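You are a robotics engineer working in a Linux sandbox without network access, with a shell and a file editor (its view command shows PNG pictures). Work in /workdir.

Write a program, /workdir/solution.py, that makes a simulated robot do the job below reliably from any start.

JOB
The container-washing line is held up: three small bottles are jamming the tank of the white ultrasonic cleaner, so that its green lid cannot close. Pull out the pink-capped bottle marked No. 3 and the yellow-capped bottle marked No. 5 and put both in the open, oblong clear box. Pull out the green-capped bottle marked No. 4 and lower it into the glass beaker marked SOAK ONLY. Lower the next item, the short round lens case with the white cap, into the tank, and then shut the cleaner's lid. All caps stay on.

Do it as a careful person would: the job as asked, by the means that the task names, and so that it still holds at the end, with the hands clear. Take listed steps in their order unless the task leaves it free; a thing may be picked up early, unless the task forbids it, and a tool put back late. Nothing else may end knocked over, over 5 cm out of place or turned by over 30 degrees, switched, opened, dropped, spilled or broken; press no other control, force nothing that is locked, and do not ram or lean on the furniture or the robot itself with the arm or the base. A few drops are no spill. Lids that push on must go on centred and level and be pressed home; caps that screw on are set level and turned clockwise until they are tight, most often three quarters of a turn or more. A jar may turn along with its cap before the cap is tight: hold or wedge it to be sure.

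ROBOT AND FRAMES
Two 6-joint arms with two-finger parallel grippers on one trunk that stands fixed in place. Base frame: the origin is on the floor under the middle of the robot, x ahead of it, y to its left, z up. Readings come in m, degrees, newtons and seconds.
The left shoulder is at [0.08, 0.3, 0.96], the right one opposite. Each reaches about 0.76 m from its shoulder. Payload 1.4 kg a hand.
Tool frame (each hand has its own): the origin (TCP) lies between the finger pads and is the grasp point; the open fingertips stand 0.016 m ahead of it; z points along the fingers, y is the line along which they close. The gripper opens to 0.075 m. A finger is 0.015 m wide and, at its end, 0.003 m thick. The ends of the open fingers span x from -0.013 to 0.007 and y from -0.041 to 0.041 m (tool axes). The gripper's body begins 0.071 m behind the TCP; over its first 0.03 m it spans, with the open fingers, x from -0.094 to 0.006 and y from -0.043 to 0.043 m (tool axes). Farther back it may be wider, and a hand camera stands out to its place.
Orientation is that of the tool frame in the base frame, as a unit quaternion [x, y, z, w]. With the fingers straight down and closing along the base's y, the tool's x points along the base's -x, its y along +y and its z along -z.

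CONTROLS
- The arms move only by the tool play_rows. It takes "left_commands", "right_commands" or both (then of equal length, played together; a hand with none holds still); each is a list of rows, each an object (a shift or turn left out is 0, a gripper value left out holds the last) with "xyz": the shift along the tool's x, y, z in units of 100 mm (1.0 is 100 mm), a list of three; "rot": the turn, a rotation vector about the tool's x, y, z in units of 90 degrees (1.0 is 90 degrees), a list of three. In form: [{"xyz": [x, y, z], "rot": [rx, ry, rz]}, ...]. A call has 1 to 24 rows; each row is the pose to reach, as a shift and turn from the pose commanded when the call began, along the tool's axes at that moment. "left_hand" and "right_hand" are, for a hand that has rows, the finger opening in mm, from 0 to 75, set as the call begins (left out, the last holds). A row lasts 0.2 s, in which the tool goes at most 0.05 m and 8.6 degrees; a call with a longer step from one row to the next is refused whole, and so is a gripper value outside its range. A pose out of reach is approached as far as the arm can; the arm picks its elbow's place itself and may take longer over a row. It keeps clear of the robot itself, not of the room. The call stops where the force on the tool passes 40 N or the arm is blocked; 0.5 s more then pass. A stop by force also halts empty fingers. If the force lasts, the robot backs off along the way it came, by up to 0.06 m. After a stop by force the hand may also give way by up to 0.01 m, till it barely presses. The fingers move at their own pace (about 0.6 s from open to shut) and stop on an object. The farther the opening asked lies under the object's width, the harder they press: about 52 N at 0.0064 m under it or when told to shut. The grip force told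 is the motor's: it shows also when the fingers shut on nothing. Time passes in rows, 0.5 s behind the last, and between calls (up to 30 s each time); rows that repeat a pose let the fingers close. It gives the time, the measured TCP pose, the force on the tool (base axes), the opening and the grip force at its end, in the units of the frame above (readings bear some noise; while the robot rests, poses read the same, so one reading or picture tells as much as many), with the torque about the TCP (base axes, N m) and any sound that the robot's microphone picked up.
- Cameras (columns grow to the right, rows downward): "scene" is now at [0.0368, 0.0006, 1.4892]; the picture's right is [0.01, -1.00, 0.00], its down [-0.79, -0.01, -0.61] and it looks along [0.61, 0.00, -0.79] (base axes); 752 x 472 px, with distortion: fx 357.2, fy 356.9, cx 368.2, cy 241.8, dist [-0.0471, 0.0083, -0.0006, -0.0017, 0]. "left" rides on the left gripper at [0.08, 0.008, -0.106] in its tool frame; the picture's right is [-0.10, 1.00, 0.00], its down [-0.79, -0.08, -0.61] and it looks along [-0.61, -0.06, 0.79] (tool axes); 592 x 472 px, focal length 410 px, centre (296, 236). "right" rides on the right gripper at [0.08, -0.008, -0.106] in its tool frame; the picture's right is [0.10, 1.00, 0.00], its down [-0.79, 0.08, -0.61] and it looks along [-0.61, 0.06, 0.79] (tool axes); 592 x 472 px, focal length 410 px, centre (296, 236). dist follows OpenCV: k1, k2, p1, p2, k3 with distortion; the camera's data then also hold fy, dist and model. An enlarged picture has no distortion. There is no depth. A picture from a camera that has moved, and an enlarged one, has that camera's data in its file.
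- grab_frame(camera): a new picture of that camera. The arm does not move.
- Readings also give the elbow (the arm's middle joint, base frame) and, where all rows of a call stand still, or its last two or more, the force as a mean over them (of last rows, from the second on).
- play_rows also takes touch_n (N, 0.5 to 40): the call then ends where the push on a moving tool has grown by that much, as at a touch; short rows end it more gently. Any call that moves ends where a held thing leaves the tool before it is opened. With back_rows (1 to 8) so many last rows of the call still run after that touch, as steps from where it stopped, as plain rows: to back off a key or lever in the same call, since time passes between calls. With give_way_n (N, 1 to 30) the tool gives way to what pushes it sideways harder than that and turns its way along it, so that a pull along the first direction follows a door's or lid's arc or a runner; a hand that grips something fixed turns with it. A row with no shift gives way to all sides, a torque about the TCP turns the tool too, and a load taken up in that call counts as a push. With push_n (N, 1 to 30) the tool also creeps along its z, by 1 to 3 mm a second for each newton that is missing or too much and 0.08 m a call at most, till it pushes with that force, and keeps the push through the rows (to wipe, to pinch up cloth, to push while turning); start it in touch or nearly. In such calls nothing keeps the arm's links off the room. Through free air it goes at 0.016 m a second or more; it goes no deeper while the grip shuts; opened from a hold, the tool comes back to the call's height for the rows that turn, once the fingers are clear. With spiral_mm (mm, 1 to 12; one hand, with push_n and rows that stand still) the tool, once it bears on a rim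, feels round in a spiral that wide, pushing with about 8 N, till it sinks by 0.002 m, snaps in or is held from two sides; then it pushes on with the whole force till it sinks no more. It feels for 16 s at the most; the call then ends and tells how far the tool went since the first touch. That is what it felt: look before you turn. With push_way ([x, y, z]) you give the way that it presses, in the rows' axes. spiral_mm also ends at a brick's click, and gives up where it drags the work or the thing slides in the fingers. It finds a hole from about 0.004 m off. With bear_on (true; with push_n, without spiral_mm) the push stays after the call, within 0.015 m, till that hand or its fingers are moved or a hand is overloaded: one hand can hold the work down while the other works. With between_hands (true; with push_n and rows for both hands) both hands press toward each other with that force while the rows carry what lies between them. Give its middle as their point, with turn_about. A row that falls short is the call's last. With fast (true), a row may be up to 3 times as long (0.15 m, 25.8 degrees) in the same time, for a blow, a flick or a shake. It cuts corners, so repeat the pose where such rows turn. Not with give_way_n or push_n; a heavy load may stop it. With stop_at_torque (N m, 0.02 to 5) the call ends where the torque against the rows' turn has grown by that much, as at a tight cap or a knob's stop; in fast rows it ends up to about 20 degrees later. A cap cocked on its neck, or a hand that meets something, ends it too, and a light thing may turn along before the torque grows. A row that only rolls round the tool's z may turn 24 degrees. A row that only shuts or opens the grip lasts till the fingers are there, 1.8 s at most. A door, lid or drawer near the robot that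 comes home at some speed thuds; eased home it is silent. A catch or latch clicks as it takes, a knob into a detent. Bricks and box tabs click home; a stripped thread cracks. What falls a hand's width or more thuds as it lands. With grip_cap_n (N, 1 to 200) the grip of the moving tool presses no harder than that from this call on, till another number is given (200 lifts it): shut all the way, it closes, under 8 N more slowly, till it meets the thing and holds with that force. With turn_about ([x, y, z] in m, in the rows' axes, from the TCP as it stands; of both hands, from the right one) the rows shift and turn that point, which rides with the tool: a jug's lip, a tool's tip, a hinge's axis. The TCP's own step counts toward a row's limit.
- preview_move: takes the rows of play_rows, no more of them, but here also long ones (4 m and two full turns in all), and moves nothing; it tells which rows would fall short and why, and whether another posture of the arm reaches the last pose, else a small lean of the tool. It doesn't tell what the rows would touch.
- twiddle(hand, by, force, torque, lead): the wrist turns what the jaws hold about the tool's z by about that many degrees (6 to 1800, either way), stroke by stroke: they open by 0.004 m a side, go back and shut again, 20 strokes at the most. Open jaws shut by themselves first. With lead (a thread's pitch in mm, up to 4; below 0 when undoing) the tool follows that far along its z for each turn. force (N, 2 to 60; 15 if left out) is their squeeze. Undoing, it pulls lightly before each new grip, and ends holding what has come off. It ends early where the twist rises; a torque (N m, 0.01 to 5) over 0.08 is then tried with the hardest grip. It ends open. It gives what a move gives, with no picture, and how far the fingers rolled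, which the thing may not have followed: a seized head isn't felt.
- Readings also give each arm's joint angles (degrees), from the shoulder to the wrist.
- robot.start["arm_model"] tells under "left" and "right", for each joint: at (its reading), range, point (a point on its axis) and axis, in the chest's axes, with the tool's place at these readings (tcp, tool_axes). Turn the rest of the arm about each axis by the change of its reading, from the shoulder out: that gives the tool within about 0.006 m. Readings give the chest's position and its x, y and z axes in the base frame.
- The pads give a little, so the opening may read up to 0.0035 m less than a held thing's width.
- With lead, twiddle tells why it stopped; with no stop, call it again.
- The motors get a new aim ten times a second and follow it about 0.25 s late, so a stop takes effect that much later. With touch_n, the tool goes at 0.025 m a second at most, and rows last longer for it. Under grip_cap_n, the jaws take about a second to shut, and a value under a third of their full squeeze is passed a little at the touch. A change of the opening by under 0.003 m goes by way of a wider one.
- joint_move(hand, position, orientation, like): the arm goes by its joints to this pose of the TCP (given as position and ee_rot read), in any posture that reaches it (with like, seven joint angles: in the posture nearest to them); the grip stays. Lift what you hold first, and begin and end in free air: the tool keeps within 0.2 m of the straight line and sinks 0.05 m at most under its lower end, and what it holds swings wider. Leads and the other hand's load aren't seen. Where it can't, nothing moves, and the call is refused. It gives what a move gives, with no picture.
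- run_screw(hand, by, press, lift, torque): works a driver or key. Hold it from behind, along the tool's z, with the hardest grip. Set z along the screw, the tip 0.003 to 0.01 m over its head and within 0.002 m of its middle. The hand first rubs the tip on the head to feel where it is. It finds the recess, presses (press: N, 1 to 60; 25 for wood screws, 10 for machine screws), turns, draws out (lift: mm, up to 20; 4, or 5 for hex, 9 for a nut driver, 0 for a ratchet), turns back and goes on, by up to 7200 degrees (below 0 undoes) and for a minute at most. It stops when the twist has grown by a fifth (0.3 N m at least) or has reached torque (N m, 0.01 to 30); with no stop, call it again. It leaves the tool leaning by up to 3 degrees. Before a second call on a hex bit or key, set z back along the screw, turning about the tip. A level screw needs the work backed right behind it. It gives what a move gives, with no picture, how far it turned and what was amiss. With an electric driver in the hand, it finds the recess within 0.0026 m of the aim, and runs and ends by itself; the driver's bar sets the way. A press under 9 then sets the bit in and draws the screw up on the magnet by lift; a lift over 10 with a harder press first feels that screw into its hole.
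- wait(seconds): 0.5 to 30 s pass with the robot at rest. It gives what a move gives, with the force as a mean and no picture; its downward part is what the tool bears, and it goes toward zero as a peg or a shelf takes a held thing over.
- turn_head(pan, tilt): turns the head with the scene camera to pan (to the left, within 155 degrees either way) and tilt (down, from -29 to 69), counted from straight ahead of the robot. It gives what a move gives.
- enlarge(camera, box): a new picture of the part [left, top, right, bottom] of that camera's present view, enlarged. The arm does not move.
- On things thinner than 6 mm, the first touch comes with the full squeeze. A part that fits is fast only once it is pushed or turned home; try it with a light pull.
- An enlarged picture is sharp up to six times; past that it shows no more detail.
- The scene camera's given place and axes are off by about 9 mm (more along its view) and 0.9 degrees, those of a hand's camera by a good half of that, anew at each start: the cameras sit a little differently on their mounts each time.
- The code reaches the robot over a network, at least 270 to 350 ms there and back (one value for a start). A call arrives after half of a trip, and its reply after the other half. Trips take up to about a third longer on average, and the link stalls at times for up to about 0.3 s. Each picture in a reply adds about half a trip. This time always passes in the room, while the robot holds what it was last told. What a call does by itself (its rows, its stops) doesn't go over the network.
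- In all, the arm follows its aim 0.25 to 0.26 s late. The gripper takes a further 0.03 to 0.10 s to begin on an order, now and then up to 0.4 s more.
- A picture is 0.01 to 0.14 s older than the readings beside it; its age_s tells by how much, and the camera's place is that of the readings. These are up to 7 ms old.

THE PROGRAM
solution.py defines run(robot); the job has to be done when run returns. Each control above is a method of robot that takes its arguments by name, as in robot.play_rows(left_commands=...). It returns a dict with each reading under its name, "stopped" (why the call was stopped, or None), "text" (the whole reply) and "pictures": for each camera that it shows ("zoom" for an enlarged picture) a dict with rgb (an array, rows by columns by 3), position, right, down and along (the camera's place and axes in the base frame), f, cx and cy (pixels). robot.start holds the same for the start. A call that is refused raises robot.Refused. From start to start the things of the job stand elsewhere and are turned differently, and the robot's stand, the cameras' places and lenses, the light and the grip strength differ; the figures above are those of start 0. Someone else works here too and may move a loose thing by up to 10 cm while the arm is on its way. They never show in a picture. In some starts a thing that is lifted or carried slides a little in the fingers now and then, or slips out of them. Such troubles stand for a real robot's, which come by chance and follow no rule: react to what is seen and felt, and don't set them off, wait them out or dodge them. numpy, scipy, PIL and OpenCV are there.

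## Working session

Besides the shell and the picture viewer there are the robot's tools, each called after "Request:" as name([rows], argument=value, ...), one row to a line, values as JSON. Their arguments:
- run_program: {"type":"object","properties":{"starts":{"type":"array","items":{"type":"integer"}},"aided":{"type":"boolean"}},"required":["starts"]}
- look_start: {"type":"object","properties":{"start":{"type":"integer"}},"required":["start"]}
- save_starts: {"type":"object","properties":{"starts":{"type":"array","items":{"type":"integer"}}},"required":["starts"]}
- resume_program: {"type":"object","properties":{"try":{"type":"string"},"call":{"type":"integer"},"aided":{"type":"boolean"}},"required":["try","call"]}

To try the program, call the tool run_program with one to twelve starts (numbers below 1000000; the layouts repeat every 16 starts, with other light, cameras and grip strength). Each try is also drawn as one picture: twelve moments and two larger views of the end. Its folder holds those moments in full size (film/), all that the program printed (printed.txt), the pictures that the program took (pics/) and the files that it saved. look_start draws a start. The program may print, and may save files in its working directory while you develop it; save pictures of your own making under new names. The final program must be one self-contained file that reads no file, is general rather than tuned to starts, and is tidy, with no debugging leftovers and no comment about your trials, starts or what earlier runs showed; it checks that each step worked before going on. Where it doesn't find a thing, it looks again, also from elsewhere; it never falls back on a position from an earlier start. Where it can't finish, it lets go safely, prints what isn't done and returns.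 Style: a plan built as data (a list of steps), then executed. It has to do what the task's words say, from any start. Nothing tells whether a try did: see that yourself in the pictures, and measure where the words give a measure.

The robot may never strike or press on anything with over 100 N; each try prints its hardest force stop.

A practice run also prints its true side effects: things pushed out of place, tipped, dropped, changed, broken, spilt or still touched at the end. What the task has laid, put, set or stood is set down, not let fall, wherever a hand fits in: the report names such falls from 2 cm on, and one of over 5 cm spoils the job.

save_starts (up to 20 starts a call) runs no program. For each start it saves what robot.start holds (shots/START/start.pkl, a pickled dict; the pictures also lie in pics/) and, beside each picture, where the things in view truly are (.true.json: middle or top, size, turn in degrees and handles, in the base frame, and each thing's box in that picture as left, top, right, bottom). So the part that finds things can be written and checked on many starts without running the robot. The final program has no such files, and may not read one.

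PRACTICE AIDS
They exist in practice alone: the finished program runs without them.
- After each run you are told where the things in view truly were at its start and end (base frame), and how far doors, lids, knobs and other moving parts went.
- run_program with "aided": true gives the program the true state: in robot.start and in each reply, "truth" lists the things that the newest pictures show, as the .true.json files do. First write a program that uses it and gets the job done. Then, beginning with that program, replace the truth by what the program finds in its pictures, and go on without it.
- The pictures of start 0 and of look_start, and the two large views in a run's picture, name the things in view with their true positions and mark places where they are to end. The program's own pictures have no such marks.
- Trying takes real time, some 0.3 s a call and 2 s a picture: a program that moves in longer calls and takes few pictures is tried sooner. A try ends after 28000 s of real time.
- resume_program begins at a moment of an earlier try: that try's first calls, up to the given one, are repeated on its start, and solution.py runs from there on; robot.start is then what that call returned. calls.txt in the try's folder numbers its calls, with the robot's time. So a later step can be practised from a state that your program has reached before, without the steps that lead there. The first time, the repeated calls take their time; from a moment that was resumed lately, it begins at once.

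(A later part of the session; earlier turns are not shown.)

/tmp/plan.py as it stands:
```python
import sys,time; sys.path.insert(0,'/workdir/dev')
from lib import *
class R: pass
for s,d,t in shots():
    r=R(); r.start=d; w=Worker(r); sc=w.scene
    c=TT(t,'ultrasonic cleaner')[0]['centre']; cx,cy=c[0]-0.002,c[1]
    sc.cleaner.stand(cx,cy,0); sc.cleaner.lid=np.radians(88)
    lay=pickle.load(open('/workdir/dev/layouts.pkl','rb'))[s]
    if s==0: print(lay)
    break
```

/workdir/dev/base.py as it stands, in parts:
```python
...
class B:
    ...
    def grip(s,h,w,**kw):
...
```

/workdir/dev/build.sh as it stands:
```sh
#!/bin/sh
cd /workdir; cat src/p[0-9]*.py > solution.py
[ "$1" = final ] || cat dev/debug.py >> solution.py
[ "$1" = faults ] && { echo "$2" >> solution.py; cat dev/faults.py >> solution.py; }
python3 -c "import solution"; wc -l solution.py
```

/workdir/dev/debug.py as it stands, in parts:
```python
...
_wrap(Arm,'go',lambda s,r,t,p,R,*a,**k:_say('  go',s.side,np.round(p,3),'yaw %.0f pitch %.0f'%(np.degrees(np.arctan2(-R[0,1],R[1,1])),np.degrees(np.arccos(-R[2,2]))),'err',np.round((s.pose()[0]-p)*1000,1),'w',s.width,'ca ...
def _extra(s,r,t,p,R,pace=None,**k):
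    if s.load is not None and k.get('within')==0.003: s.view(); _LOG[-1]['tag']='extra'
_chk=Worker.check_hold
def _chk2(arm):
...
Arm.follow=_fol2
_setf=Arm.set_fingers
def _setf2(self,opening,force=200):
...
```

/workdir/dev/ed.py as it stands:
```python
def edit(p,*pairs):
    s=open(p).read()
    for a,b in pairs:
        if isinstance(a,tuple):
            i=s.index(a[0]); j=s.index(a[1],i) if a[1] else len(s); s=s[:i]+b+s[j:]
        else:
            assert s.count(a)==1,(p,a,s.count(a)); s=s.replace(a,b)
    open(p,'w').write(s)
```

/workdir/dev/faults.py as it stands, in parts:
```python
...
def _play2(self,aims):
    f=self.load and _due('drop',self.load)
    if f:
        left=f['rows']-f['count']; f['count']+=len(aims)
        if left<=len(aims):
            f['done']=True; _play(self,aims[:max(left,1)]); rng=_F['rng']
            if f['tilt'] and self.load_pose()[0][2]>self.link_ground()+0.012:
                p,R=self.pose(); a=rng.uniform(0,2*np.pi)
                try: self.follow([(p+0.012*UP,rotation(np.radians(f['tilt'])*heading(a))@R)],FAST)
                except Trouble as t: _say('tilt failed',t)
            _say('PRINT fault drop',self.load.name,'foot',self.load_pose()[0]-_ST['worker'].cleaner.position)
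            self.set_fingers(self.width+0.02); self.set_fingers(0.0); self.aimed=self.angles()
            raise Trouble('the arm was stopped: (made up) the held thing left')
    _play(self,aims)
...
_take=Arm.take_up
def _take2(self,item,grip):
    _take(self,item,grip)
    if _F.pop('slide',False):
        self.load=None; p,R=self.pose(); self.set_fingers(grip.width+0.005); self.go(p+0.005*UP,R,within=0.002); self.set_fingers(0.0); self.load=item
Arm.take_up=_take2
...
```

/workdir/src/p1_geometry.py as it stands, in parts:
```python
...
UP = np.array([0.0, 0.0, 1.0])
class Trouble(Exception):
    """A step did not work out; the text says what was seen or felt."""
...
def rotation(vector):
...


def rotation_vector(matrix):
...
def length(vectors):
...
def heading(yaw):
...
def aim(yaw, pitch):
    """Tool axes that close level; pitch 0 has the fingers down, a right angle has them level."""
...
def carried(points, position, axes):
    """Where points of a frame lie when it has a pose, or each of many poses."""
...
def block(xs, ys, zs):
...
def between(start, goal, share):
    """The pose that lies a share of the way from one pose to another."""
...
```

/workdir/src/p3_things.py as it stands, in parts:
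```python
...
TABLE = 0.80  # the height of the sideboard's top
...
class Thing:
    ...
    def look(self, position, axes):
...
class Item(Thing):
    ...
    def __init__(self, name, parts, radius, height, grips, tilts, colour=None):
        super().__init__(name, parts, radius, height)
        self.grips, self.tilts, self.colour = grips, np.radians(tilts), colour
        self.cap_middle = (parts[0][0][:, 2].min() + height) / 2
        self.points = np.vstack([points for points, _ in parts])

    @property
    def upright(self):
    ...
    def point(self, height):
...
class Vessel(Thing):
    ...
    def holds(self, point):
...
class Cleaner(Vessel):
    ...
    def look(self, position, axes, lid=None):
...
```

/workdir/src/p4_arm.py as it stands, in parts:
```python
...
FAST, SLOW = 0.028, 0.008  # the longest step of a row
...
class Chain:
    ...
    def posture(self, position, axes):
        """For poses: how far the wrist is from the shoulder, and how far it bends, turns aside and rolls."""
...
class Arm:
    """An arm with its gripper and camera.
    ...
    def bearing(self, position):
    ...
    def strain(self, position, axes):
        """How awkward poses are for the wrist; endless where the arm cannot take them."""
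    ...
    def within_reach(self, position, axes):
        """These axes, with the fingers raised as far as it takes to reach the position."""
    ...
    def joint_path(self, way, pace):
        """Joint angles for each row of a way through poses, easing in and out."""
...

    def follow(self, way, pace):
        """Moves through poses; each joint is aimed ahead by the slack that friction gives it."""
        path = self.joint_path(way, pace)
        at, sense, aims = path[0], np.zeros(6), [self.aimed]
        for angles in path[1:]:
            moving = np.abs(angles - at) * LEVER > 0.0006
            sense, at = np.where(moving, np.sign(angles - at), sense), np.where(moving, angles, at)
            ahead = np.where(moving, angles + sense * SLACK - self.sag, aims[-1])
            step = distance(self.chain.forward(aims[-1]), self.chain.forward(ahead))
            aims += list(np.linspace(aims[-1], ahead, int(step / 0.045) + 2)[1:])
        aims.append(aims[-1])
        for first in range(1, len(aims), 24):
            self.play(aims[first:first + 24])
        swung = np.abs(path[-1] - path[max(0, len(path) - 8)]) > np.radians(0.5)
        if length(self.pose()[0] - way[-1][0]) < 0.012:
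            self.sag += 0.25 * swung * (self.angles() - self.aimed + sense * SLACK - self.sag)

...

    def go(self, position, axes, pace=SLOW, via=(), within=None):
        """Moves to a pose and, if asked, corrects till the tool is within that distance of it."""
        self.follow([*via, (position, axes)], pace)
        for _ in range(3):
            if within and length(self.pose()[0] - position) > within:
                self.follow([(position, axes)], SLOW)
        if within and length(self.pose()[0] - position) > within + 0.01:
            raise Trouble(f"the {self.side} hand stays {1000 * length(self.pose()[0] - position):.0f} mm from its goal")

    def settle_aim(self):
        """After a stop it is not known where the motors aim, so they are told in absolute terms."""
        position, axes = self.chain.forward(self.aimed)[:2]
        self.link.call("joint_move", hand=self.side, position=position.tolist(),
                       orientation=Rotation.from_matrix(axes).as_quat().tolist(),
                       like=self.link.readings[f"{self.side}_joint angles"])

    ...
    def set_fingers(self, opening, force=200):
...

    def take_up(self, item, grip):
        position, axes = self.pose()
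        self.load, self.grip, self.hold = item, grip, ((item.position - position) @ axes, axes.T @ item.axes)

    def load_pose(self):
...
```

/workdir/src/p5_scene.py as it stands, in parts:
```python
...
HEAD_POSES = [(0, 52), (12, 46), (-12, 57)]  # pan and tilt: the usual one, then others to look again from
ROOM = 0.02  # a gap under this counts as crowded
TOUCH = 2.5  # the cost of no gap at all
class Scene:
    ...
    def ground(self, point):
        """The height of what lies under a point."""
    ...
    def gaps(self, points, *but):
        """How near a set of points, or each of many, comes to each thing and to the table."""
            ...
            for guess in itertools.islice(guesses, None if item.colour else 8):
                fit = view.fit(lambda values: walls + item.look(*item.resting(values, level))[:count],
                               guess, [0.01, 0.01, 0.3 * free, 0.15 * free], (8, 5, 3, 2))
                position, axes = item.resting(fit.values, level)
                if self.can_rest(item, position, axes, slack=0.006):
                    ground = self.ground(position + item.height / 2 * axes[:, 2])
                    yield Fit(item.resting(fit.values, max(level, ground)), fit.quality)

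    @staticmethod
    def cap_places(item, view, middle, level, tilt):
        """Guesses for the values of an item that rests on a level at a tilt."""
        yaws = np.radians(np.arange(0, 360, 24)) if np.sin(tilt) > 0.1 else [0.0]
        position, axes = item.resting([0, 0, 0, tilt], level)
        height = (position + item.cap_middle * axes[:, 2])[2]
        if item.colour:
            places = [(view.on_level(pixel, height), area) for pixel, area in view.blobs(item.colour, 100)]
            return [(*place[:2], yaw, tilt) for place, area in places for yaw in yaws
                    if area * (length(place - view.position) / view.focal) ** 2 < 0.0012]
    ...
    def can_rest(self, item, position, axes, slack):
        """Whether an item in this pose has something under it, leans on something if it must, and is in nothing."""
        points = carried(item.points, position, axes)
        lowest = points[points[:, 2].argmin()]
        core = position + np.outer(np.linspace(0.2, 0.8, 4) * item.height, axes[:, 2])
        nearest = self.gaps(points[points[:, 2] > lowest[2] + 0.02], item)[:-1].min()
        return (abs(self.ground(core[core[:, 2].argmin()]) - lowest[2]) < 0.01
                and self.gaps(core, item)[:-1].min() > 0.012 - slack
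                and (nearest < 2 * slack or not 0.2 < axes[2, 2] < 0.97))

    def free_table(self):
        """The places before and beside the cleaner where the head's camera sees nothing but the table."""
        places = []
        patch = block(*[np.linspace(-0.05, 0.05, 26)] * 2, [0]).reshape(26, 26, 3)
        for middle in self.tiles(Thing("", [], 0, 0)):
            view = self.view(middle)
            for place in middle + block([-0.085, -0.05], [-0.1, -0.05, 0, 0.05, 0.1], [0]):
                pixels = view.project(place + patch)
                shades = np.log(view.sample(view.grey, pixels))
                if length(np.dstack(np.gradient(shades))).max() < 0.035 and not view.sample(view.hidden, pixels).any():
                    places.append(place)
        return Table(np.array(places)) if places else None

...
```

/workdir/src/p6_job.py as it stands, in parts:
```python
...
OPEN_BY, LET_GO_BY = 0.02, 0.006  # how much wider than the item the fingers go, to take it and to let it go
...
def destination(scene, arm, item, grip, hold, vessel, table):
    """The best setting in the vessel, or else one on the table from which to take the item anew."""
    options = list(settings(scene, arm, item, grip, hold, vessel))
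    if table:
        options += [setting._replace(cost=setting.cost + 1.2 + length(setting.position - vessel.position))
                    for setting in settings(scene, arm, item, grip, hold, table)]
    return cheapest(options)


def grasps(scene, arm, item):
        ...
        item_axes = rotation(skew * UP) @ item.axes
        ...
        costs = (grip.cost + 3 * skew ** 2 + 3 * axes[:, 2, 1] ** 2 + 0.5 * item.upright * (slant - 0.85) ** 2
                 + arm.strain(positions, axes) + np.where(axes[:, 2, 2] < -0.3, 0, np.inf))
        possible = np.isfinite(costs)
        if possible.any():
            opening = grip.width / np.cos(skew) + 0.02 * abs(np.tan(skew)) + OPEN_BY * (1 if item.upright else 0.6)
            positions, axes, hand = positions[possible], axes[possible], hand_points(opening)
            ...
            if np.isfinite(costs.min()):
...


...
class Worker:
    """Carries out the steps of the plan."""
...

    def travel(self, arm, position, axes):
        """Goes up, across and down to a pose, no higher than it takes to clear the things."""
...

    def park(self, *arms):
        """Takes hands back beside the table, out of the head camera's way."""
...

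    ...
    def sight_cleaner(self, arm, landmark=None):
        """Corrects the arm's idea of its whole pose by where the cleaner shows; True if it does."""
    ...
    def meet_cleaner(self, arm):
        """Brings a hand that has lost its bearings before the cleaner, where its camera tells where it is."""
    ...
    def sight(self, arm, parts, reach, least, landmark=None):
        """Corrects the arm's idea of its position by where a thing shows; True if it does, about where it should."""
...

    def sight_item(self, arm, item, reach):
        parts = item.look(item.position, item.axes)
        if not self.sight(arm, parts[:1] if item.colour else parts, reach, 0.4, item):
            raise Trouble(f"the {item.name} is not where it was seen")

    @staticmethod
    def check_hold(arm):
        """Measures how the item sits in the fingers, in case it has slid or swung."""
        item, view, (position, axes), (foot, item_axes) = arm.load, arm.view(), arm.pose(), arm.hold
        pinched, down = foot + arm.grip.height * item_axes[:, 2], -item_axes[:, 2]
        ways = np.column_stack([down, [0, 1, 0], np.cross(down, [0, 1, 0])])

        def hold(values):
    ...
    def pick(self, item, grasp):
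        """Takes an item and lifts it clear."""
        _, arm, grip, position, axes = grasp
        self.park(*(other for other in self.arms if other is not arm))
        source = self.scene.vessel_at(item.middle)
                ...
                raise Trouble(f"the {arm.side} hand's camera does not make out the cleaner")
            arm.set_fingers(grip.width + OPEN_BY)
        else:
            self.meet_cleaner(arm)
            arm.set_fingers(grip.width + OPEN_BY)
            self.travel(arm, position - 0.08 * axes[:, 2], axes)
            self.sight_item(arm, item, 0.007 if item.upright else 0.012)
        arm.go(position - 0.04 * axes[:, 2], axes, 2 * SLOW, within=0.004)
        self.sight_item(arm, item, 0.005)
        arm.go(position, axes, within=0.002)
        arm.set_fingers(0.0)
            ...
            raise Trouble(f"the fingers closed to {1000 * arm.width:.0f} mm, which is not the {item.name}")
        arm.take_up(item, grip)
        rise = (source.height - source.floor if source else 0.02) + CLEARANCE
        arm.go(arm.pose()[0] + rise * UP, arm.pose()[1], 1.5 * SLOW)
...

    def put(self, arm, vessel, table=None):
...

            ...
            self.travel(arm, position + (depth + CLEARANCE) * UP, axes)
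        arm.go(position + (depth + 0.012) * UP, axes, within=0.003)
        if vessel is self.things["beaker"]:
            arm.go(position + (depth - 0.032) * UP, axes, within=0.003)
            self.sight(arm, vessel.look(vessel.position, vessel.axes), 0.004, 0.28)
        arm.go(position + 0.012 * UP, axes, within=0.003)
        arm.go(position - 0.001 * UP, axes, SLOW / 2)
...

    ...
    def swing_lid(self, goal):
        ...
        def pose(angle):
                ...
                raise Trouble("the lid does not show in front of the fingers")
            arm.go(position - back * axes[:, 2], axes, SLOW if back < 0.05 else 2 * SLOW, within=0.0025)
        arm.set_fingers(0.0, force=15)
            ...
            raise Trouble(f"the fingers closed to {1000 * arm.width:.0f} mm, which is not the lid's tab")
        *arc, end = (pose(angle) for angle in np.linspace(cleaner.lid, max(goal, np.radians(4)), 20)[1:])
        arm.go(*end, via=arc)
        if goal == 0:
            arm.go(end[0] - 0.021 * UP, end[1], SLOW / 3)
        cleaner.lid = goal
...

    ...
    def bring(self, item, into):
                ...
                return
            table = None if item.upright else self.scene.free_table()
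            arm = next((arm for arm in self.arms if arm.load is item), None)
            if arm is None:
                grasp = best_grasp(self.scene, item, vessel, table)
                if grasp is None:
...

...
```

```bash
cd /workdir; python3 - <<'E'
import sys; sys.path.insert(0,'dev')
from ed import edit
edit('src/p4_arm.py',
('''    def follow(self, way, pace):
        """Moves through poses; each joint is aimed ahead by the slack that friction gives it."""
        path = self.joint_path(way, pace)
''','''    def can_follow(self, way):
        try:
            self.joint_path(way, FAST)
        except Trouble:
            return False
        return True

    def go(self, position, axes, pace=SLOW, via=()):
        """Moves to a pose by way of others; each joint is aimed ahead by the slack that friction gives it."""
        path = self.joint_path([*via, (position, axes)], pace)
'''),
('length(self.pose()[0] - way[-1][0]) < 0.012','length(self.pose()[0] - position) < 0.012'),
(('''    def go(self, position, axes, pace=SLOW, via=(), within=None):''','    def settle_aim'),
'''    def home_in(self, position, axes, within, pace=SLOW):
        """Moves to a pose and corrects till the tool is about that near to it."""
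        for allowed in within * np.linspace(1, 2.5, 8):
            self.go(position, axes, pace)
            error, pace = length(self.pose()[0] - position), SLOW
            if error < allowed:
                return
            if error > 0.015:
                break
        raise Trouble(f"the {self.side} hand stays {1000 * error:.0f} mm from its goal")

'''),
('''    def take_up(self, item, grip):
        position, axes = self.pose()
        self.load, self.grip, self.hold = item, grip, ((item.position - position) @ axes, axes.T @ item.axes)
''','''    def take_up(self, item, grip, item_axes):
        """Takes down how the item is held, once the fingers have brought it to these axes."""
        position, axes = self.pose()
        foot = item.point(grip.height) - grip.height * item_axes[:, 2]
        self.load, self.grip, self.hold = item, grip, ((foot - position) @ axes, axes.T @ item_axes)
'''))
edit('src/p3_things.py',
('''        self.points = np.vstack([points for points, _ in parts])
''','''        self.points = np.vstack([points for points, _ in parts])
        self.misses = []  # the poses of the tool in which taking it has failed
'''))
edit('src/p5_scene.py',
('''            for place in middle + block([-0.085, -0.05], [-0.1, -0.05, 0, 0.05, 0.1], [0]):''',
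 '''            for place in middle + block([-0.09, -0.07, -0.05], np.linspace(-0.14, 0.14, 11), [0]):'''),
('''        return (abs(self.ground(core[core[:, 2].argmin()]) - lowest[2]) < 0.01
''','''        return (SIDEBOARD[0] < core[1, 0] - self.cleaner.position[0] < SIDEBOARD[1]
                and abs(self.ground(core[core[:, 2].argmin()]) - lowest[2]) < 0.01
'''),
('''ROOM = 0.02 ''','''SIDEBOARD = (-0.24, 0.1)  # the stretch of x that is searched, counted from the cleaner
ROOM = 0.02 '''))
edit('src/p6_job.py',
('''                 + arm.strain(positions, axes) + np.where(axes[:, 2, 2] < -0.3, 0, np.inf))
''','''                 + arm.strain(positions, axes) + np.where(axes[:, 2, 2] < -0.3, 0, np.inf)
                 + sum(0.5 * (axes[:, :, 2] @ missed[:, 2] > 0.97) for position, missed in item.misses
                       if length(position - item.middle) < 0.06))
'''),
(('    def travel(self','    def park('),
'''    def way_to(self, arm, position, axes, detour):
        """A way up and across to a pose, no higher than it takes to clear the things; a detour leads by an easy posture."""
        start, start_axes = arm.pose()
        margin, points = (0.014 if arm.sighted else 0.035), arm.points()
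        lowest = max(start[2], position[2])
        for height in np.arange(lowest, max(lowest, TABLE + 0.3) + 0.005, 0.01):
            way = [(np.append(start[:2], height), start_axes), (np.append(position[:2], height), axes)]
            if detour:
                halfway = (way[0][0] + way[1][0]) / 2
                way.insert(1, (halfway, aim(arm.bearing(halfway), 0.6)))
            poses = [between(*leg, share) for leg in itertools.pairwise(way) for share in np.linspace(0, 1, 15)]
            swept = np.vstack([carried(points, pose[0], arm.within_reach(*pose)) for pose in poses])
            if self.scene.gaps(swept).min() > margin:
                break
        return way

    def travel(self, arm, position, axes):
        way = self.way_to(arm, position, axes, detour=length(rotation_vector(arm.pose()[1].T @ axes)) > 2.0)
        if not arm.can_follow(way):
            way = self.way_to(arm, position, axes, detour=True)
        arm.go(position, axes, FAST, via=way)

'''),
(('    def sight_item(self','    @staticmethod\n    def check_hold'),
'''    def sight_item(self, arm, item, reach):
        """Like sight, for an item; one that has fallen in the tank is hidden by the wall, and the cleaner serves."""
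        parts = item.look(item.position, item.axes)
        if self.cleaner.holds(item.middle) and not item.upright:
            found = self.sight_cleaner(arm)
        else:
            found = self.sight(arm, parts[:1] if item.colour and item.upright else parts, reach, 0.4, item)
        if not found:
            raise Trouble(f"the {item.name} is not where it was seen")

'''),
('''        _, arm, grip, position, axes = grasp
''','''        _, arm, grip, opening, position, axes, hold = grasp
        item.misses.append((position, axes))
'''),
('''            arm.set_fingers(grip.width + OPEN_BY)
        else:
            self.meet_cleaner(arm)
            arm.set_fingers(grip.width + OPEN_BY)
''','''            arm.set_fingers(opening)
        else:
            self.meet_cleaner(arm)
            arm.set_fingers(opening)
'''),
('arm.go(position - 0.04 * axes[:, 2], axes, 2 * SLOW, within=0.004)','arm.home_in(position - 0.04 * axes[:, 2], axes, 0.004, 2 * SLOW)'),
('arm.go(position, axes, within=0.002)','arm.home_in(position, axes, 0.002)'),
('''        arm.take_up(item, grip)
''','''        arm.take_up(item, grip, axes @ hold[1])
        item.misses.clear()
'''),
('arm.go(position + (depth + 0.012) * UP, axes, within=0.003)','arm.home_in(position + (depth + 0.012) * UP, axes, 0.003)'),
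('arm.go(position + (depth - 0.032) * UP, axes, within=0.003)','arm.home_in(position + (depth - 0.032) * UP, axes, 0.003)'),
('arm.go(position + 0.012 * UP, axes, within=0.003)','arm.home_in(position + 0.012 * UP, axes, 0.003)'),
('arm.go(position - back * axes[:, 2], axes, SLOW if back < 0.05 else 2 * SLOW, within=0.0025)','arm.home_in(position - back * axes[:, 2], axes, 0.0025, SLOW if back < 0.05 else 2 * SLOW)'),
('max(goal, np.radians(4))','max(goal, np.radians(7))'),
('end[0] - 0.021 * UP','end[0] - 0.028 * UP'))
edit('dev/debug.py',
(('def _extra(','_chk=Worker.check_hold'),''),
(('_MOT=[]','_setf=Arm.set_fingers'),'_MOT=[]\n'))
edit('dev/faults.py',
("self.follow([(p+0.012*UP,rotation(np.radians(f['tilt'])*heading(a))@R)],FAST)","self.go(p+0.012*UP,rotation(np.radians(f['tilt'])*heading(a))@R,FAST)"),
("def _take2(self,item,grip):\n    _take(self,item,grip)","def _take2(self,item,grip,ax):\n    _take(self,item,grip,ax)"),
("self.go(p+0.005*UP,R,within=0.002)","self.home_in(p+0.005*UP,R,0.002)"))
E
grep -n "within=" src/*; python3 dev/plan.py; dev/build.sh faults "FAULTS=[[('move','case'),('move','box'),('move','beaker')],[('move','case'),('move','box'),('move','beaker')],[('slide','pink'),('slide','yellow'),('slide','green'),('slide','case')],[('drop','pink'),('drop','yellow'),('drop','green'),('drop','case')]]; ROWS=9; TILTS=[0]; SALT=1"
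```

```text
 0 p l78 y-72 p58 c0.2 g18/17/17 l0 | y l78 y-64 p54 c0.2 g15/17/17 l0 | g r82 y32 p42 c1.3 g13/6/14 l4 | c l34 y-40 p42 c0.4 g17/12/12 l0 4.6s
 1 p l76 y-80 p66 c0.2 g17/17/17 l0 | y l78 y-64 p54 c0.2 g15/17/17 l0 | g r82 y32 p42 c1.3 g13/6/14 l4 | c l34 y-40 p42 c0.4 g17/12/12 l0 4.6s
 2 p l78 y-64 p66 c0.2 g15/17/17 l0 | y l78 y-64 p70 c0.3 g15/17/17 l0 | g r82 y40 p46 c1.4 g16/7/13 l8 | c r34 y24 p46 c1.0 g18/7/12 l0 3.4s
 3 p l78 y-64 p58 c0.2 g15/17/17 l0 | y l78 y-64 p62 c0.3 g15/17/17 l0 | g r82 y40 p54 c2.0 g17/4/13 l8 | c l34 y-40 p46 c1.0 g18/7/11 l4 4.1s
 4 p l76 y-72 p58 c0.2 g13/15/17 l0 | y l78 y-72 p58 c0.2 g18/16/17 l0 | g r82 y16 p38 c1.3 g13/7/14 l4 | c r34 y32 p38 c0.6 g17/11/11 l4 5.7s
 5 p l78 y-64 p66 c0.2 g15/16/17 l0 | y l78 y-64 p70 c0.3 g15/16/17 l0 | g r82 y40 p46 c1.4 g16/7/13 l8 | c r34 y24 p46 c1.0 g18/7/12 l0 3.7s
 6 p l78 y-64 p62 c0.2 g15/17/17 l0 | y l78 y-64 p66 c0.3 g15/17/17 l0 | g r82 y40 p50 c1.7 g16/6/13 l8 | c r34 y24 p54 c1.3 g14/5/11 l4 3.5s
 7 p l76 y-80 p66 c0.2 g17/17/17 l0 | y l76 y-72 p58 c0.2 g13/17/17 l0 | g r82 y16 p38 c1.3 g13/7/14 l4 | c r34 y32 p38 c0.6 g17/11/11 l4 5.8s
 8 p l78 y-64 p66 c0.3 g15/17/17 l0 | y l78 y-64 p70 c0.3 g15/17/17 l0 | g r82 y40 p46 c1.4 g16/7/13 l8 | c r34 y24 p46 c1.0 g18/7/12 l0 3.0s
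 9 p l78 y-64 p62 c0.2 g15/17/17 l0 | y l78 y-64 p66 c0.3 g15/17/17 l0 | g r82 y40 p50 c1.7 g16/6/13 l8 | c r34 y24 p54 c1.3 g14/5/11 l4 3.4s
10 p l78 y-64 p62 c0.2 g15/17/17 l0 | y l78 y-64 p66 c0.3 g15/16/17 l0 | g r82 y40 p50 c1.7 g16/6/13 l8 | c r34 y24 p54 c1.3 g14/5/11 l4 3.6s
11 p l78 y-64 p62 c0.2 g15/16/17 l0 | y l78 y-64 p66 c0.3 g15/16/17 l0 | g r82 y40 p50 c1.7 g16/6/13 l8 | c r34 y8 p54 c1.4 g14/5/11 l4 3.8s
12 p l78 y-64 p62 c0.2 g15/17/17 l0 | y l78 y-64 p66 c0.3 g15/17/17 l0 | g r82 y40 p50 c1.7 g16/6/13 l8 | c r34 y24 p54 c1.3 g14/5/11 l4 3.5s
13 p l78 y-64 p66 c0.3 g15/17/17 l0 | y l78 y-64 p70 c0.3 g15/17/17 l0 | g r82 y40 p46 c1.4 g16/7/13 l8 | c r34 y-24 p46 c1.0 g18/7/12 l0 3.5s
14 p l78 y-64 p62 c0.2 g15/17/17 l0 | y l78 y-64 p66 c0.3 g15/17/17 l0 | g r82 y40 p50 c1.7 g16/6/13 l8 | c r34 y24 p54 c1.3 g14/5/11 l4 2.9s
15 p l78 y-64 p58 c0.2 g15/16/17 l0 | y l78 y-64 p62 c0.3 g15/16/17 l0 | g r82 y40 p54 c2.0 g17/4/13 l8 | c l34 y-40 p46 c1.0 g18/7/11 l4 3.4s
1662 solution.py
```

```bash
cd /workdir; python3 - <<'E'
import sys; sys.path.insert(0,'dev')
from ed import edit
edit('src/p6_job.py',
('setting.cost + 1.2 + length(','setting.cost + 2 + length('),
('''            table = None if item.upright else self.scene.free_table()
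            arm = next((arm for arm in self.arms if arm.load is item), None)
''','''            arm = next((arm for arm in self.arms if arm.load is item), None)
            table = self.scene.free_table() if arm or not item.upright else None
'''))
E
dev/build.sh faults "FAULTS=[[('move','case'),('move','box'),('move','beaker')],[('move','case'),('move','box'),('move','beaker')],[('slide','pink'),('slide','yellow'),('slide','green'),('slide','case')],[('drop','pink'),('drop','yellow'),('drop','green'),('drop','case')]]; ROWS=9; TILTS=[0]; SALT=1"
```

```text
1662 solution.py
```

Request:
run_program(starts=[144,146,147,151,155,157], aided=true)

```text
start 144: the program ran to its end; ended at 524 s after 289 calls; force stops 0; side effects: none; picture: runs/017_start144/film.png
truly, at the start (base frame, m): travel bottle middle [0.6, 0.088, 0.902], turned -90.0 degrees; travel box middle [0.493, 0.336, 0.83], turned 35.0 degrees; travel bottle middle [0.6, 0.04, 0.902], turned -90.0 degrees; travel bottle middle [0.6, -0.008, 0.902], turned -90.0 degrees; soaking beaker middle [0.588, -0.207, 0.847], turned 70.0 degrees; ultrasonic cleaner middle [0.602, 0.04, 0.859], turned -90.0 degrees; ultrasonic cleaner lid middle [0.667, 0.04, 0.99], turned to 88.0 degrees (shut 0.0, open 105.0); dial middle [0.47, -0.33, 0.848], turned to 0.0 degrees (shut 0.0, open 355.0); kitchen timer middle [0.47, -0.33, 0.817], turned -90.0 degrees; ultrasonic cleaner time key middle [0.532, 0.084, 0.853], slid to -0.0 (shut 0.0, open 0.002); sponge middle [0.47, 0.54, 0.816]; lens case cap middle [0.44, -0.04, 0.833], turned -90.0 degrees; travel bottle cap middle [0.6, 0.088, 0.935], turned -90.0 degrees; kitchen roll middle [0.7, -0.33, 0.915], turned -90.0 degrees;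 spray bottle trigger middle [0.663, 0.42, 1.025], turned to -0.0 degrees (shut 0.0, open 20.0); ultrasonic cleaner start key middle [0.532, -0.004, 0.853], slid to -0.0 (shut 0.0, open 0.002)
truly, at the end (base frame, m): travel bottle middle [0.513, 0.348, 0.844], turned -1.0 degrees; travel box middle [0.493, 0.336, 0.83], turned 35.0 degrees; travel bottle middle [0.469, 0.316, 0.844], turned -26.0 degrees; soaking beaker middle [0.588, -0.207, 0.847], turned 70.0 degrees; ultrasonic cleaner middle [0.602, 0.04, 0.859], turned -90.0 degrees; ultrasonic cleaner lid middle [0.6, 0.04, 0.924], turned to -0.0 degrees (shut 0.0, open 105.0); travel bottle cap middle [0.469, 0.316, 0.877], turned -26.0 degrees; dial middle [0.47, -0.33, 0.848], turned to 0.0 degrees (shut 0.0, open 355.0); travel bottle cap middle [0.513, 0.348, 0.877], turned -1.0 degrees; kitchen timer middle [0.47, -0.33, 0.817], turned -90.0 degrees; sponge middle [0.47, 0.54, 0.816]; spray bottle trigger middle [0.663, 0.42, 1.025], turned to -0.0 degrees (shut 0.0, open 20.0); travel bottle cap middle [0.588, -0.206, 0.877], turned -97.0 degrees; kitchen scale tare button middle [0.329, 0.79, 0.769], slid to -0.0 (shut 0.0, open 0.002); spray bottle middle [0.7, 0.42, 0.935], turned 0.0 degrees; ultrasonic cleaner time key middle [0.532, 0.084, 0.853], slid to -0.0 (shut 0.0, open 0.002)
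truly, parts that move: ultrasonic cleaner lid turns from 0 (shut) to 105 (open) degrees: 88 at the start, -0 to 88 on the way, -0 at the end; dial turns from 0 (shut) to 355 (open) degrees: 0 at the start, 0 to 0 on the way, 0 at the end; ultrasonic cleaner time key slides from 0 (shut) to 2 (open) mm: -0 at the start, -0 to -0 on the way, -0 at the end; spray bottle trigger turns from 0 (shut) to 20 (open) degrees: -0 at the start, -0 to -0 on the way, -0 at the end; ultrasonic cleaner start key slides from 0 (shut) to 2 (open) mm: -0 at the start, -0 to -0 on the way, -0 at the end; kitchen scale tare button slides from 0 (shut) to 2 (open) mm: -0 at the start, -0 to -0 on the way, -0 at the end; top sideboard drawer slides from 0 (shut) to 308 (open) mm: 0 at the start, 0 to 0 on the way, 0 at the end
Trouble (lower the green-capped bottle No. 4 into the beaker): the right hand stays 16 mm from its goal
Trouble (lower the green-capped bottle No. 4 into the beaker): the beaker is not where it was seen
Trouble (lower the lens case into the tank): the lens case is not where it was seen
Trouble (lower the lens case into the tank): the arm was stopped: (made up) the held thing left
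The job is done.

start 146: the program ran to its end; ended at 491 s after 290 calls; force stops 0; side effects: none; picture: runs/017_start146/film.png
truly, at the start (base frame, m): travel bottle middle [0.65, -0.012, 0.902], turned -90.0 degrees; travel box middle [0.506, 0.2, 0.83], turned -109.0 degrees; travel bottle middle [0.65, -0.06, 0.902], turned -90.0 degrees; travel bottle middle [0.65, -0.108, 0.902], turned -90.0 degrees; soaking beaker middle [0.521, -0.248, 0.847], turned 44.0 degrees; lens case middle [0.49, -0.14, 0.818], turned -90.0 degrees; ultrasonic cleaner middle [0.652, -0.06, 0.859], turned -90.0 degrees; ultrasonic cleaner lid middle [0.717, -0.06, 0.99], turned to 88.0 degrees (shut 0.0, open 105.0); dial middle [0.52, -0.43, 0.848], turned to 0.0 degrees (shut 0.0, open 355.0); kitchen timer middle [0.52, -0.43, 0.817], turned -90.0 degrees; lens case cap middle [0.49, -0.14, 0.833], turned -90.0 degrees; sponge middle [0.52, 0.44, 0.816]; ultrasonic cleaner start key middle [0.582, -0.104, 0.853], slid to -0.0 (shut 0.0, open 0.002); travel bottle cap middle [0.65, -0.108, 0.935], turned -90.0 degrees; ultrasonic cleaner time key middle [0.582, -0.016, 0.853], slid to -0.0 (shut 0.0, open 0.002); spray bottle trigger middle [0.713, 0.32, 1.025], turned to -0.0 degrees (shut 0.0, open 20.0)
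truly, at the end (base frame, m): travel bottle middle [0.515, 0.229, 0.844], turned -50.0 degrees; travel box middle [0.506, 0.2, 0.83], turned -109.0 degrees; travel bottle middle [0.496, 0.18, 0.844], turned -42.0 degrees; soaking beaker middle [0.521, -0.249, 0.847], turned 43.0 degrees; ultrasonic cleaner middle [0.652, -0.06, 0.859], turned -90.0 degrees; ultrasonic cleaner lid middle [0.65, -0.06, 0.924], turned to -0.0 degrees (shut 0.0, open 105.0); dial middle [0.52, -0.43, 0.848], turned to 0.0 degrees (shut 0.0, open 355.0); kitchen timer middle [0.52, -0.43, 0.817], turned -90.0 degrees; sponge middle [0.52, 0.44, 0.816]; travel bottle cap middle [0.518, -0.25, 0.877], turned -124.0 degrees; travel bottle cap middle [0.515, 0.229, 0.877], turned -50.0 degrees; travel bottle cap middle [0.496, 0.18, 0.877], turned -42.0 degrees
truly, parts that move: ultrasonic cleaner lid turns from 0 (shut) to 105 (open) degrees: 88 at the start, -0 to 88 on the way, -0 at the end; dial turns from 0 (shut) to 355 (open) degrees: 0 at the start, 0 to 0 on the way, 0 at the end; ultrasonic cleaner start key slides from 0 (shut) to 2 (open) mm: -0 at the start, -0 to -0 on the way, -0 at the end; ultrasonic cleaner time key slides from 0 (shut) to 2 (open) mm: -0 at the start, -0 to -0 on the way, -0 at the end; spray bottle trigger turns from 0 (shut) to 20 (open) degrees: -0 at the start, -0 to -0 on the way, -0 at the end; top sideboard drawer slides from 0 (shut) to 308 (open) mm: 0 at the start, 0 to 0 on the way, 0 at the end
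Trouble (put the pink-capped bottle No. 3 in the clear box): the left hand's camera does not make out the cleaner
Trouble (lower the green-capped bottle No. 4 into the beaker): the beaker is not where it was seen
Trouble (lower the green-capped bottle No. 4 into the beaker): the beaker is not where it was seen
Trouble (lower the lens case into the tank): the arm was stopped: (made up) the held thing left
The job is done.

start 147: the program ran to its end; ended at 501 s after 288 calls; force stops 0; side effects: none; picture: runs/017_start147/film.png
truly, at the start (base frame, m): travel bottle middle [0.65, 0.088, 0.902], turned -90.0 degrees; travel box middle [0.556, 0.274, 0.83], turned 14.0 degrees; travel bottle middle [0.65, 0.04, 0.902], turned -90.0 degrees; travel bottle middle [0.65, -0.008, 0.902], turned -90.0 degrees; soaking beaker middle [0.495, -0.147, 0.847], turned 76.0 degrees; ultrasonic cleaner middle [0.652, 0.04, 0.859], turned -90.0 degrees; ultrasonic cleaner lid middle [0.717, 0.04, 0.99], turned to 88.0 degrees (shut 0.0, open 105.0); dial middle [0.52, -0.33, 0.848], turned to 0.0 degrees (shut 0.0, open 355.0); kitchen timer middle [0.52, -0.33, 0.817], turned -90.0 degrees; sponge middle [0.52, 0.54, 0.816]; lens case cap middle [0.49, -0.04, 0.833], turned -90.0 degrees; ultrasonic cleaner time key middle [0.582, 0.084, 0.853], slid to -0.0 (shut 0.0, open 0.002); travel bottle cap middle [0.65, 0.088, 0.935], turned -90.0 degrees; ultrasonic cleaner start key middle [0.582, -0.004, 0.853], slid to -0.0 (shut 0.0, open 0.002); kitchen roll middle [0.75, -0.33, 0.915], turned -90.0 degrees; top sideboard drawer middle [0.561, 0.11, 0.631], slid to 0.0 (shut 0.0, open 0.308)
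truly, at the end (base frame, m): travel bottle middle [0.57, 0.281, 0.844], turned -78.0 degrees; travel box middle [0.556, 0.274, 0.83], turned 14.0 degrees; travel bottle middle [0.524, 0.261, 0.844], turned -42.0 degrees; travel bottle middle [0.491, -0.147, 0.844], turned -107.0 degrees; soaking beaker middle [0.495, -0.147, 0.847], turned 76.0 degrees; ultrasonic cleaner middle [0.651, 0.04, 0.859], turned -90.0 degrees; ultrasonic cleaner lid middle [0.65, 0.04, 0.924], turned to -0.0 degrees (shut 0.0, open 105.0); dial middle [0.52, -0.33, 0.848], turned to 0.0 degrees (shut 0.0, open 355.0); travel bottle cap middle [0.524, 0.261, 0.877], turned -42.0 degrees; kitchen timer middle [0.52, -0.33, 0.817], turned -90.0 degrees; sponge middle [0.52, 0.54, 0.816]; travel bottle cap middle [0.57, 0.281, 0.877], turned -78.0 degrees; travel bottle cap middle [0.491, -0.147, 0.877], turned -107.0 degrees; spray bottle trigger middle [0.713, 0.42, 1.025], turned to -0.0 degrees (shut 0.0, open 20.0)
truly, parts that move: ultrasonic cleaner lid turns from 0 (shut) to 105 (open) degrees: 88 at the start, -0 to 88 on the way, -0 at the end; dial turns from 0 (shut) to 355 (open) degrees: 0 at the start, 0 to 0 on the way, 0 at the end; ultrasonic cleaner time key slides from 0 (shut) to 2 (open) mm: -0 at the start, -0 to -0 on the way, -0 at the end; ultrasonic cleaner start key slides from 0 (shut) to 2 (open) mm: -0 at the start, -0 to -0 on the way, -0 at the end; top sideboard drawer slides from 0 (shut) to 308 (open) mm: 0 at the start, 0 to 0 on the way, 0 at the end; spray bottle trigger turns from 0 (shut) to 20 (open) degrees: -0 at the start, -0 to -0 on the way, -0 at the end
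Trouble (put the pink-capped bottle No. 3 in the clear box): the arm was stopped: (made up) the held thing left
Trouble (put the pink-capped bottle No. 3 in the clear box): the clear box is not where it was seen
Trouble (put the pink-capped bottle No. 3 in the clear box): the clear box is not where it was seen
The job is done.

start 151: the program ran to its end; ended at 574 s after 305 calls; force stops 0; side effects: none; picture: runs/017_start151/film.png
truly, at the start (base frame, m): travel bottle middle [0.6, 0.038, 0.902], turned -90.0 degrees; travel box middle [0.573, 0.305, 0.83], turned -89.0 degrees; travel bottle middle [0.6, -0.01, 0.902], turned -90.0 degrees; travel bottle middle [0.6, -0.058, 0.902], turned -90.0 degrees; soaking beaker middle [0.419, -0.245, 0.847], turned -178.0 degrees; lens case middle [0.44, -0.09, 0.818], turned -90.0 degrees; ultrasonic cleaner middle [0.602, -0.01, 0.859], turned -90.0 degrees; ultrasonic cleaner lid middle [0.667, -0.01, 0.99], turned to 88.0 degrees (shut 0.0, open 105.0); dial middle [0.47, -0.38, 0.848], turned to 0.0 degrees (shut 0.0, open 355.0); kitchen timer middle [0.47, -0.38, 0.817], turned -90.0 degrees; sponge middle [0.47, 0.49, 0.816]; lens case cap middle [0.44, -0.09, 0.833], turned -90.0 degrees; ultrasonic cleaner time key middle [0.532, 0.034, 0.853], slid to -0.0 (shut 0.0, open 0.002); spray bottle trigger middle [0.663, 0.37, 1.025], turned to -0.0 degrees (shut 0.0, open 20.0); spray bottle middle [0.7, 0.37, 0.935], turned 0.0 degrees; travel bottle cap middle [0.6, 0.038, 0.935], turned -90.0 degrees
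truly, at the end (base frame, m): travel bottle middle [0.572, 0.335, 0.844], turned -25.0 degrees; travel box middle [0.573, 0.305, 0.83], turned -89.0 degrees; travel bottle middle [0.57, 0.272, 0.844], turned -18.0 degrees; soaking beaker middle [0.419, -0.239, 0.847], turned -175.0 degrees; ultrasonic cleaner middle [0.601, -0.01, 0.859], turned -90.0 degrees; ultrasonic cleaner lid middle [0.599, -0.01, 0.924], turned to -0.0 degrees (shut 0.0, open 105.0); dial middle [0.47, -0.38, 0.848], turned to 0.0 degrees (shut 0.0, open 355.0); travel bottle cap middle [0.407, -0.234, 0.877], turned -64.0 degrees; kitchen timer middle [0.47, -0.38, 0.817], turned -90.0 degrees; sponge middle [0.47, 0.49, 0.816]; travel bottle cap middle [0.572, 0.335, 0.877], turned -25.0 degrees; travel bottle cap middle [0.57, 0.272, 0.877], turned -18.0 degrees; spray bottle trigger middle [0.663, 0.37, 1.025], turned to -0.0 degrees (shut 0.0, open 20.0); kitchen scale tare button middle [0.329, 0.74, 0.769], slid to -0.0 (shut 0.0, open 0.002); kitchen roll middle [0.7, -0.38, 0.915], turned -90.0 degrees; spray bottle middle [0.7, 0.37, 0.935], turned 0.0 degrees
truly, parts that move: ultrasonic cleaner lid turns from 0 (shut) to 105 (open) degrees: 88 at the start, -0 to 90 on the way, -0 at the end; dial turns from 0 (shut) to 355 (open) degrees: 0 at the start, 0 to 0 on the way, 0 at the end; ultrasonic cleaner time key slides from 0 (shut) to 2 (open) mm: -0 at the start, -0 to -0 on the way, -0 at the end; spray bottle trigger turns from 0 (shut) to 20 (open) degrees: -0 at the start, -0 to -0 on the way, -0 at the end; ultrasonic cleaner start key slides from 0 (shut) to 2 (open) mm: -0 at the start, -0 to -0 on the way, -0 at the end; kitchen scale tare button slides from 0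 (shut) to 2 (open) mm: -0 at the start, -0 to -0 on the way, -0 at the end; top sideboard drawer slides from 0 (shut) to 308 (open) mm: 0 at the start, 0 to 0 on the way, 0 at the end
Trouble (put the pink-capped bottle No. 3 in the clear box): the left hand's camera does not make out the cleaner
Trouble (lower the green-capped bottle No. 4 into the beaker): the arm was stopped: (made up) the held thing left
Trouble (lower the lens case into the tank): the lens case is not where it was seen
The job is done.

start 155: the program ran to its end; ended at 459 s after 263 calls; force stops 0; side effects: none; picture: runs/017_start155/film.png
truly, at the start (base frame, m): travel bottle middle [0.65, 0.038, 0.902], turned -90.0 degrees; travel box middle [0.689, 0.256, 0.83], turned 169.0 degrees; travel bottle middle [0.65, -0.01, 0.902], turned -90.0 degrees; travel bottle middle [0.65, -0.058, 0.902], turned -90.0 degrees; soaking beaker middle [0.482, -0.194, 0.847], turned -145.0 degrees; ultrasonic cleaner middle [0.652, -0.01, 0.859], turned -90.0 degrees; ultrasonic cleaner lid middle [0.717, -0.01, 0.99], turned to 88.0 degrees (shut 0.0, open 105.0); dial middle [0.52, -0.38, 0.848], turned to 0.0 degrees (shut 0.0, open 355.0); kitchen timer middle [0.52, -0.38, 0.817], turned -90.0 degrees; lens case cap middle [0.49, -0.09, 0.833], turned -90.0 degrees; sponge middle [0.52, 0.49, 0.816]; ultrasonic cleaner start key middle [0.582, -0.054, 0.853], slid to -0.0 (shut 0.0, open 0.002); ultrasonic cleaner time key middle [0.582, 0.034, 0.853], slid to -0.0 (shut 0.0, open 0.002); travel bottle cap middle [0.65, -0.058, 0.935], turned -90.0 degrees; spray bottle trigger middle [0.713, 0.37, 1.025], turned to -0.0 degrees (shut 0.0, open 20.0); kitchen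 roll middle [0.75, -0.38, 0.915], turned -90.0 degrees
truly, at the end (base frame, m): travel bottle middle [0.71, 0.255, 0.844], turned -34.0 degrees; travel box middle [0.689, 0.256, 0.83], turned 169.0 degrees; travel bottle middle [0.659, 0.256, 0.844], turned -26.0 degrees; travel bottle middle [0.481, -0.195, 0.844], turned -115.0 degrees; soaking beaker middle [0.482, -0.194, 0.847], turned -145.0 degrees; ultrasonic cleaner middle [0.652, -0.01, 0.859], turned -90.0 degrees; ultrasonic cleaner lid middle [0.65, -0.01, 0.924], turned to -0.0 degrees (shut 0.0, open 105.0); dial middle [0.52, -0.38, 0.848], turned to 0.0 degrees (shut 0.0, open 355.0); kitchen timer middle [0.52, -0.38, 0.817], turned -90.0 degrees; sponge middle [0.52, 0.49, 0.816]; travel bottle cap middle [0.481, -0.195, 0.877], turned -115.0 degrees; travel bottle cap middle [0.659, 0.256, 0.877], turned -26.0 degrees; spray bottle trigger middle [0.713, 0.37, 1.025], turned to -0.0 degrees (shut 0.0, open 20.0)
truly, parts that move: ultrasonic cleaner lid turns from 0 (shut) to 105 (open) degrees: 88 at the start, -0 to 88 on the way, -0 at the end; dial turns from 0 (shut) to 355 (open) degrees: 0 at the start, 0 to 0 on the way, 0 at the end; ultrasonic cleaner start key slides from 0 (shut) to 2 (open) mm: -0 at the start, -0 to -0 on the way, -0 at the end; ultrasonic cleaner time key slides from 0 (shut) to 2 (open) mm: -0 at the start, -0 to -0 on the way, -0 at the end; spray bottle trigger turns from 0 (shut) to 20 (open) degrees: -0 at the start, -0 to -0 on the way, -0 at the end; kitchen scale tare button slides from 0 (shut) to 2 (open) mm: -0 at the start, -0 to -0 on the way, -0 at the end; top sideboard drawer slides from 0 (shut) to 308 (open) mm: 0 at the start, 0 to 0 on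 the way, 0 at the end
Trouble (put the pink-capped bottle No. 3 in the clear box): the arm was stopped: (made up) the held thing left
Trouble (put the pink-capped bottle No. 3 in the clear box): the clear box is not where it was seen
Trouble (put the pink-capped bottle No. 3 in the clear box): the clear box is not where it was seen
The job is done.

start 157: the program ran to its end; ended at 521 s after 290 calls; force stops 0; side effects: none; picture: runs/017_start157/film.png
truly, at the start (base frame, m): travel bottle middle [0.65, -0.012, 0.902], turned -90.0 degrees; travel box middle [0.634, 0.164, 0.83], turned -97.0 degrees; travel bottle middle [0.65, -0.06, 0.902], turned -90.0 degrees; travel bottle middle [0.65, -0.108, 0.902], turned -90.0 degrees; soaking beaker middle [0.464, -0.223, 0.847], turned 39.0 degrees; lens case middle [0.49, -0.14, 0.818], turned -90.0 degrees; ultrasonic cleaner middle [0.652, -0.06, 0.859], turned -90.0 degrees; ultrasonic cleaner lid middle [0.717, -0.06, 0.99], turned to 88.0 degrees (shut 0.0, open 105.0); dial middle [0.52, -0.43, 0.848], turned to 0.0 degrees (shut 0.0, open 355.0); lens case cap middle [0.49, -0.14, 0.833], turned -90.0 degrees; kitchen timer middle [0.52, -0.43, 0.817], turned -90.0 degrees; sponge middle [0.52, 0.44, 0.816]; ultrasonic cleaner start key middle [0.582, -0.104, 0.853], slid to -0.0 (shut 0.0, open 0.002); travel bottle cap middle [0.65, -0.108, 0.935], turned -90.0 degrees; ultrasonic cleaner time key middle [0.582, -0.016, 0.853], slid to -0.0 (shut 0.0, open 0.002); spray bottle trigger middle [0.713, 0.32, 1.025], turned to -0.0 degrees (shut 0.0, open 20.0)
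truly, at the end (base frame, m): travel bottle middle [0.627, 0.133, 0.844], turned -42.0 degrees; travel box middle [0.634, 0.164, 0.83], turned -97.0 degrees; travel bottle middle [0.631, 0.193, 0.844], turned -35.0 degrees; travel bottle middle [0.467, -0.223, 0.844], turned -91.0 degrees; soaking beaker middle [0.464, -0.223, 0.847], turned 39.0 degrees; lens case middle [0.515, -0.183, 0.817], turned -142.0 degrees; ultrasonic cleaner middle [0.652, -0.06, 0.859], turned -90.0 degrees; ultrasonic cleaner lid middle [0.717, -0.06, 0.99], turned to 88.0 degrees (shut 0.0, open 105.0); travel bottle cap middle [0.467, -0.223, 0.877], turned -91.0 degrees; dial middle [0.52, -0.43, 0.848], turned to 0.0 degrees (shut 0.0, open 355.0); kitchen timer middle [0.52, -0.43, 0.817], turned -90.0 degrees; sponge middle [0.52, 0.44, 0.816]; lens case cap middle [0.523, -0.196, 0.819], turned -142.0 degrees; travel bottle cap middle [0.631, 0.193, 0.877], turned -35.0 degrees; spray bottle trigger middle [0.713, 0.32, 1.025], turned to -0.0 degrees (shut 0.0, open 20.0)
truly, parts that move: ultrasonic cleaner lid turns from 0 (shut) to 105 (open) degrees: 88 at the start, 88 to 88 on the way, 88 at the end; dial turns from 0 (shut) to 355 (open) degrees: 0 at the start, 0 to 0 on the way, 0 at the end; ultrasonic cleaner start key slides from 0 (shut) to 2 (open) mm: -0 at the start, -0 to -0 on the way, -0 at the end; ultrasonic cleaner time key slides from 0 (shut) to 2 (open) mm: -0 at the start, -0 to -0 on the way, -0 at the end; spray bottle trigger turns from 0 (shut) to 20 (open) degrees: -0 at the start, -0 to -0 on the way, -0 at the end; top sideboard drawer slides from 0 (shut) to 308 (open) mm: 0 at the start, 0 to 0 on the way, 0 at the end
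Trouble (lower the green-capped bottle No. 4 into the beaker): the beaker is not where it was seen
Trouble (lower the lens case into the tank): the lens case is not where it was seen
Trouble (lower the lens case into the tank): the right arm cannot take the pose at [ 0.45 -0.1   1.04]
Trouble (lower the lens case into the tank): the right arm cannot take the pose at [ 0.48 -0.09  1.05]
Trouble (lower the lens case into the tank): the arm was stopped: (made up) the held thing left
Trouble (lower the lens case into the tank): the right arm cannot take the pose at [ 0.48 -0.12  1.03]
Trouble (lower the lens case into the tank): the right arm cannot take the pose at [ 0.48 -0.13  1.04]
Not done: lower the lens case into the tank; check that everything is in its place; shut the cleaner's lid
```

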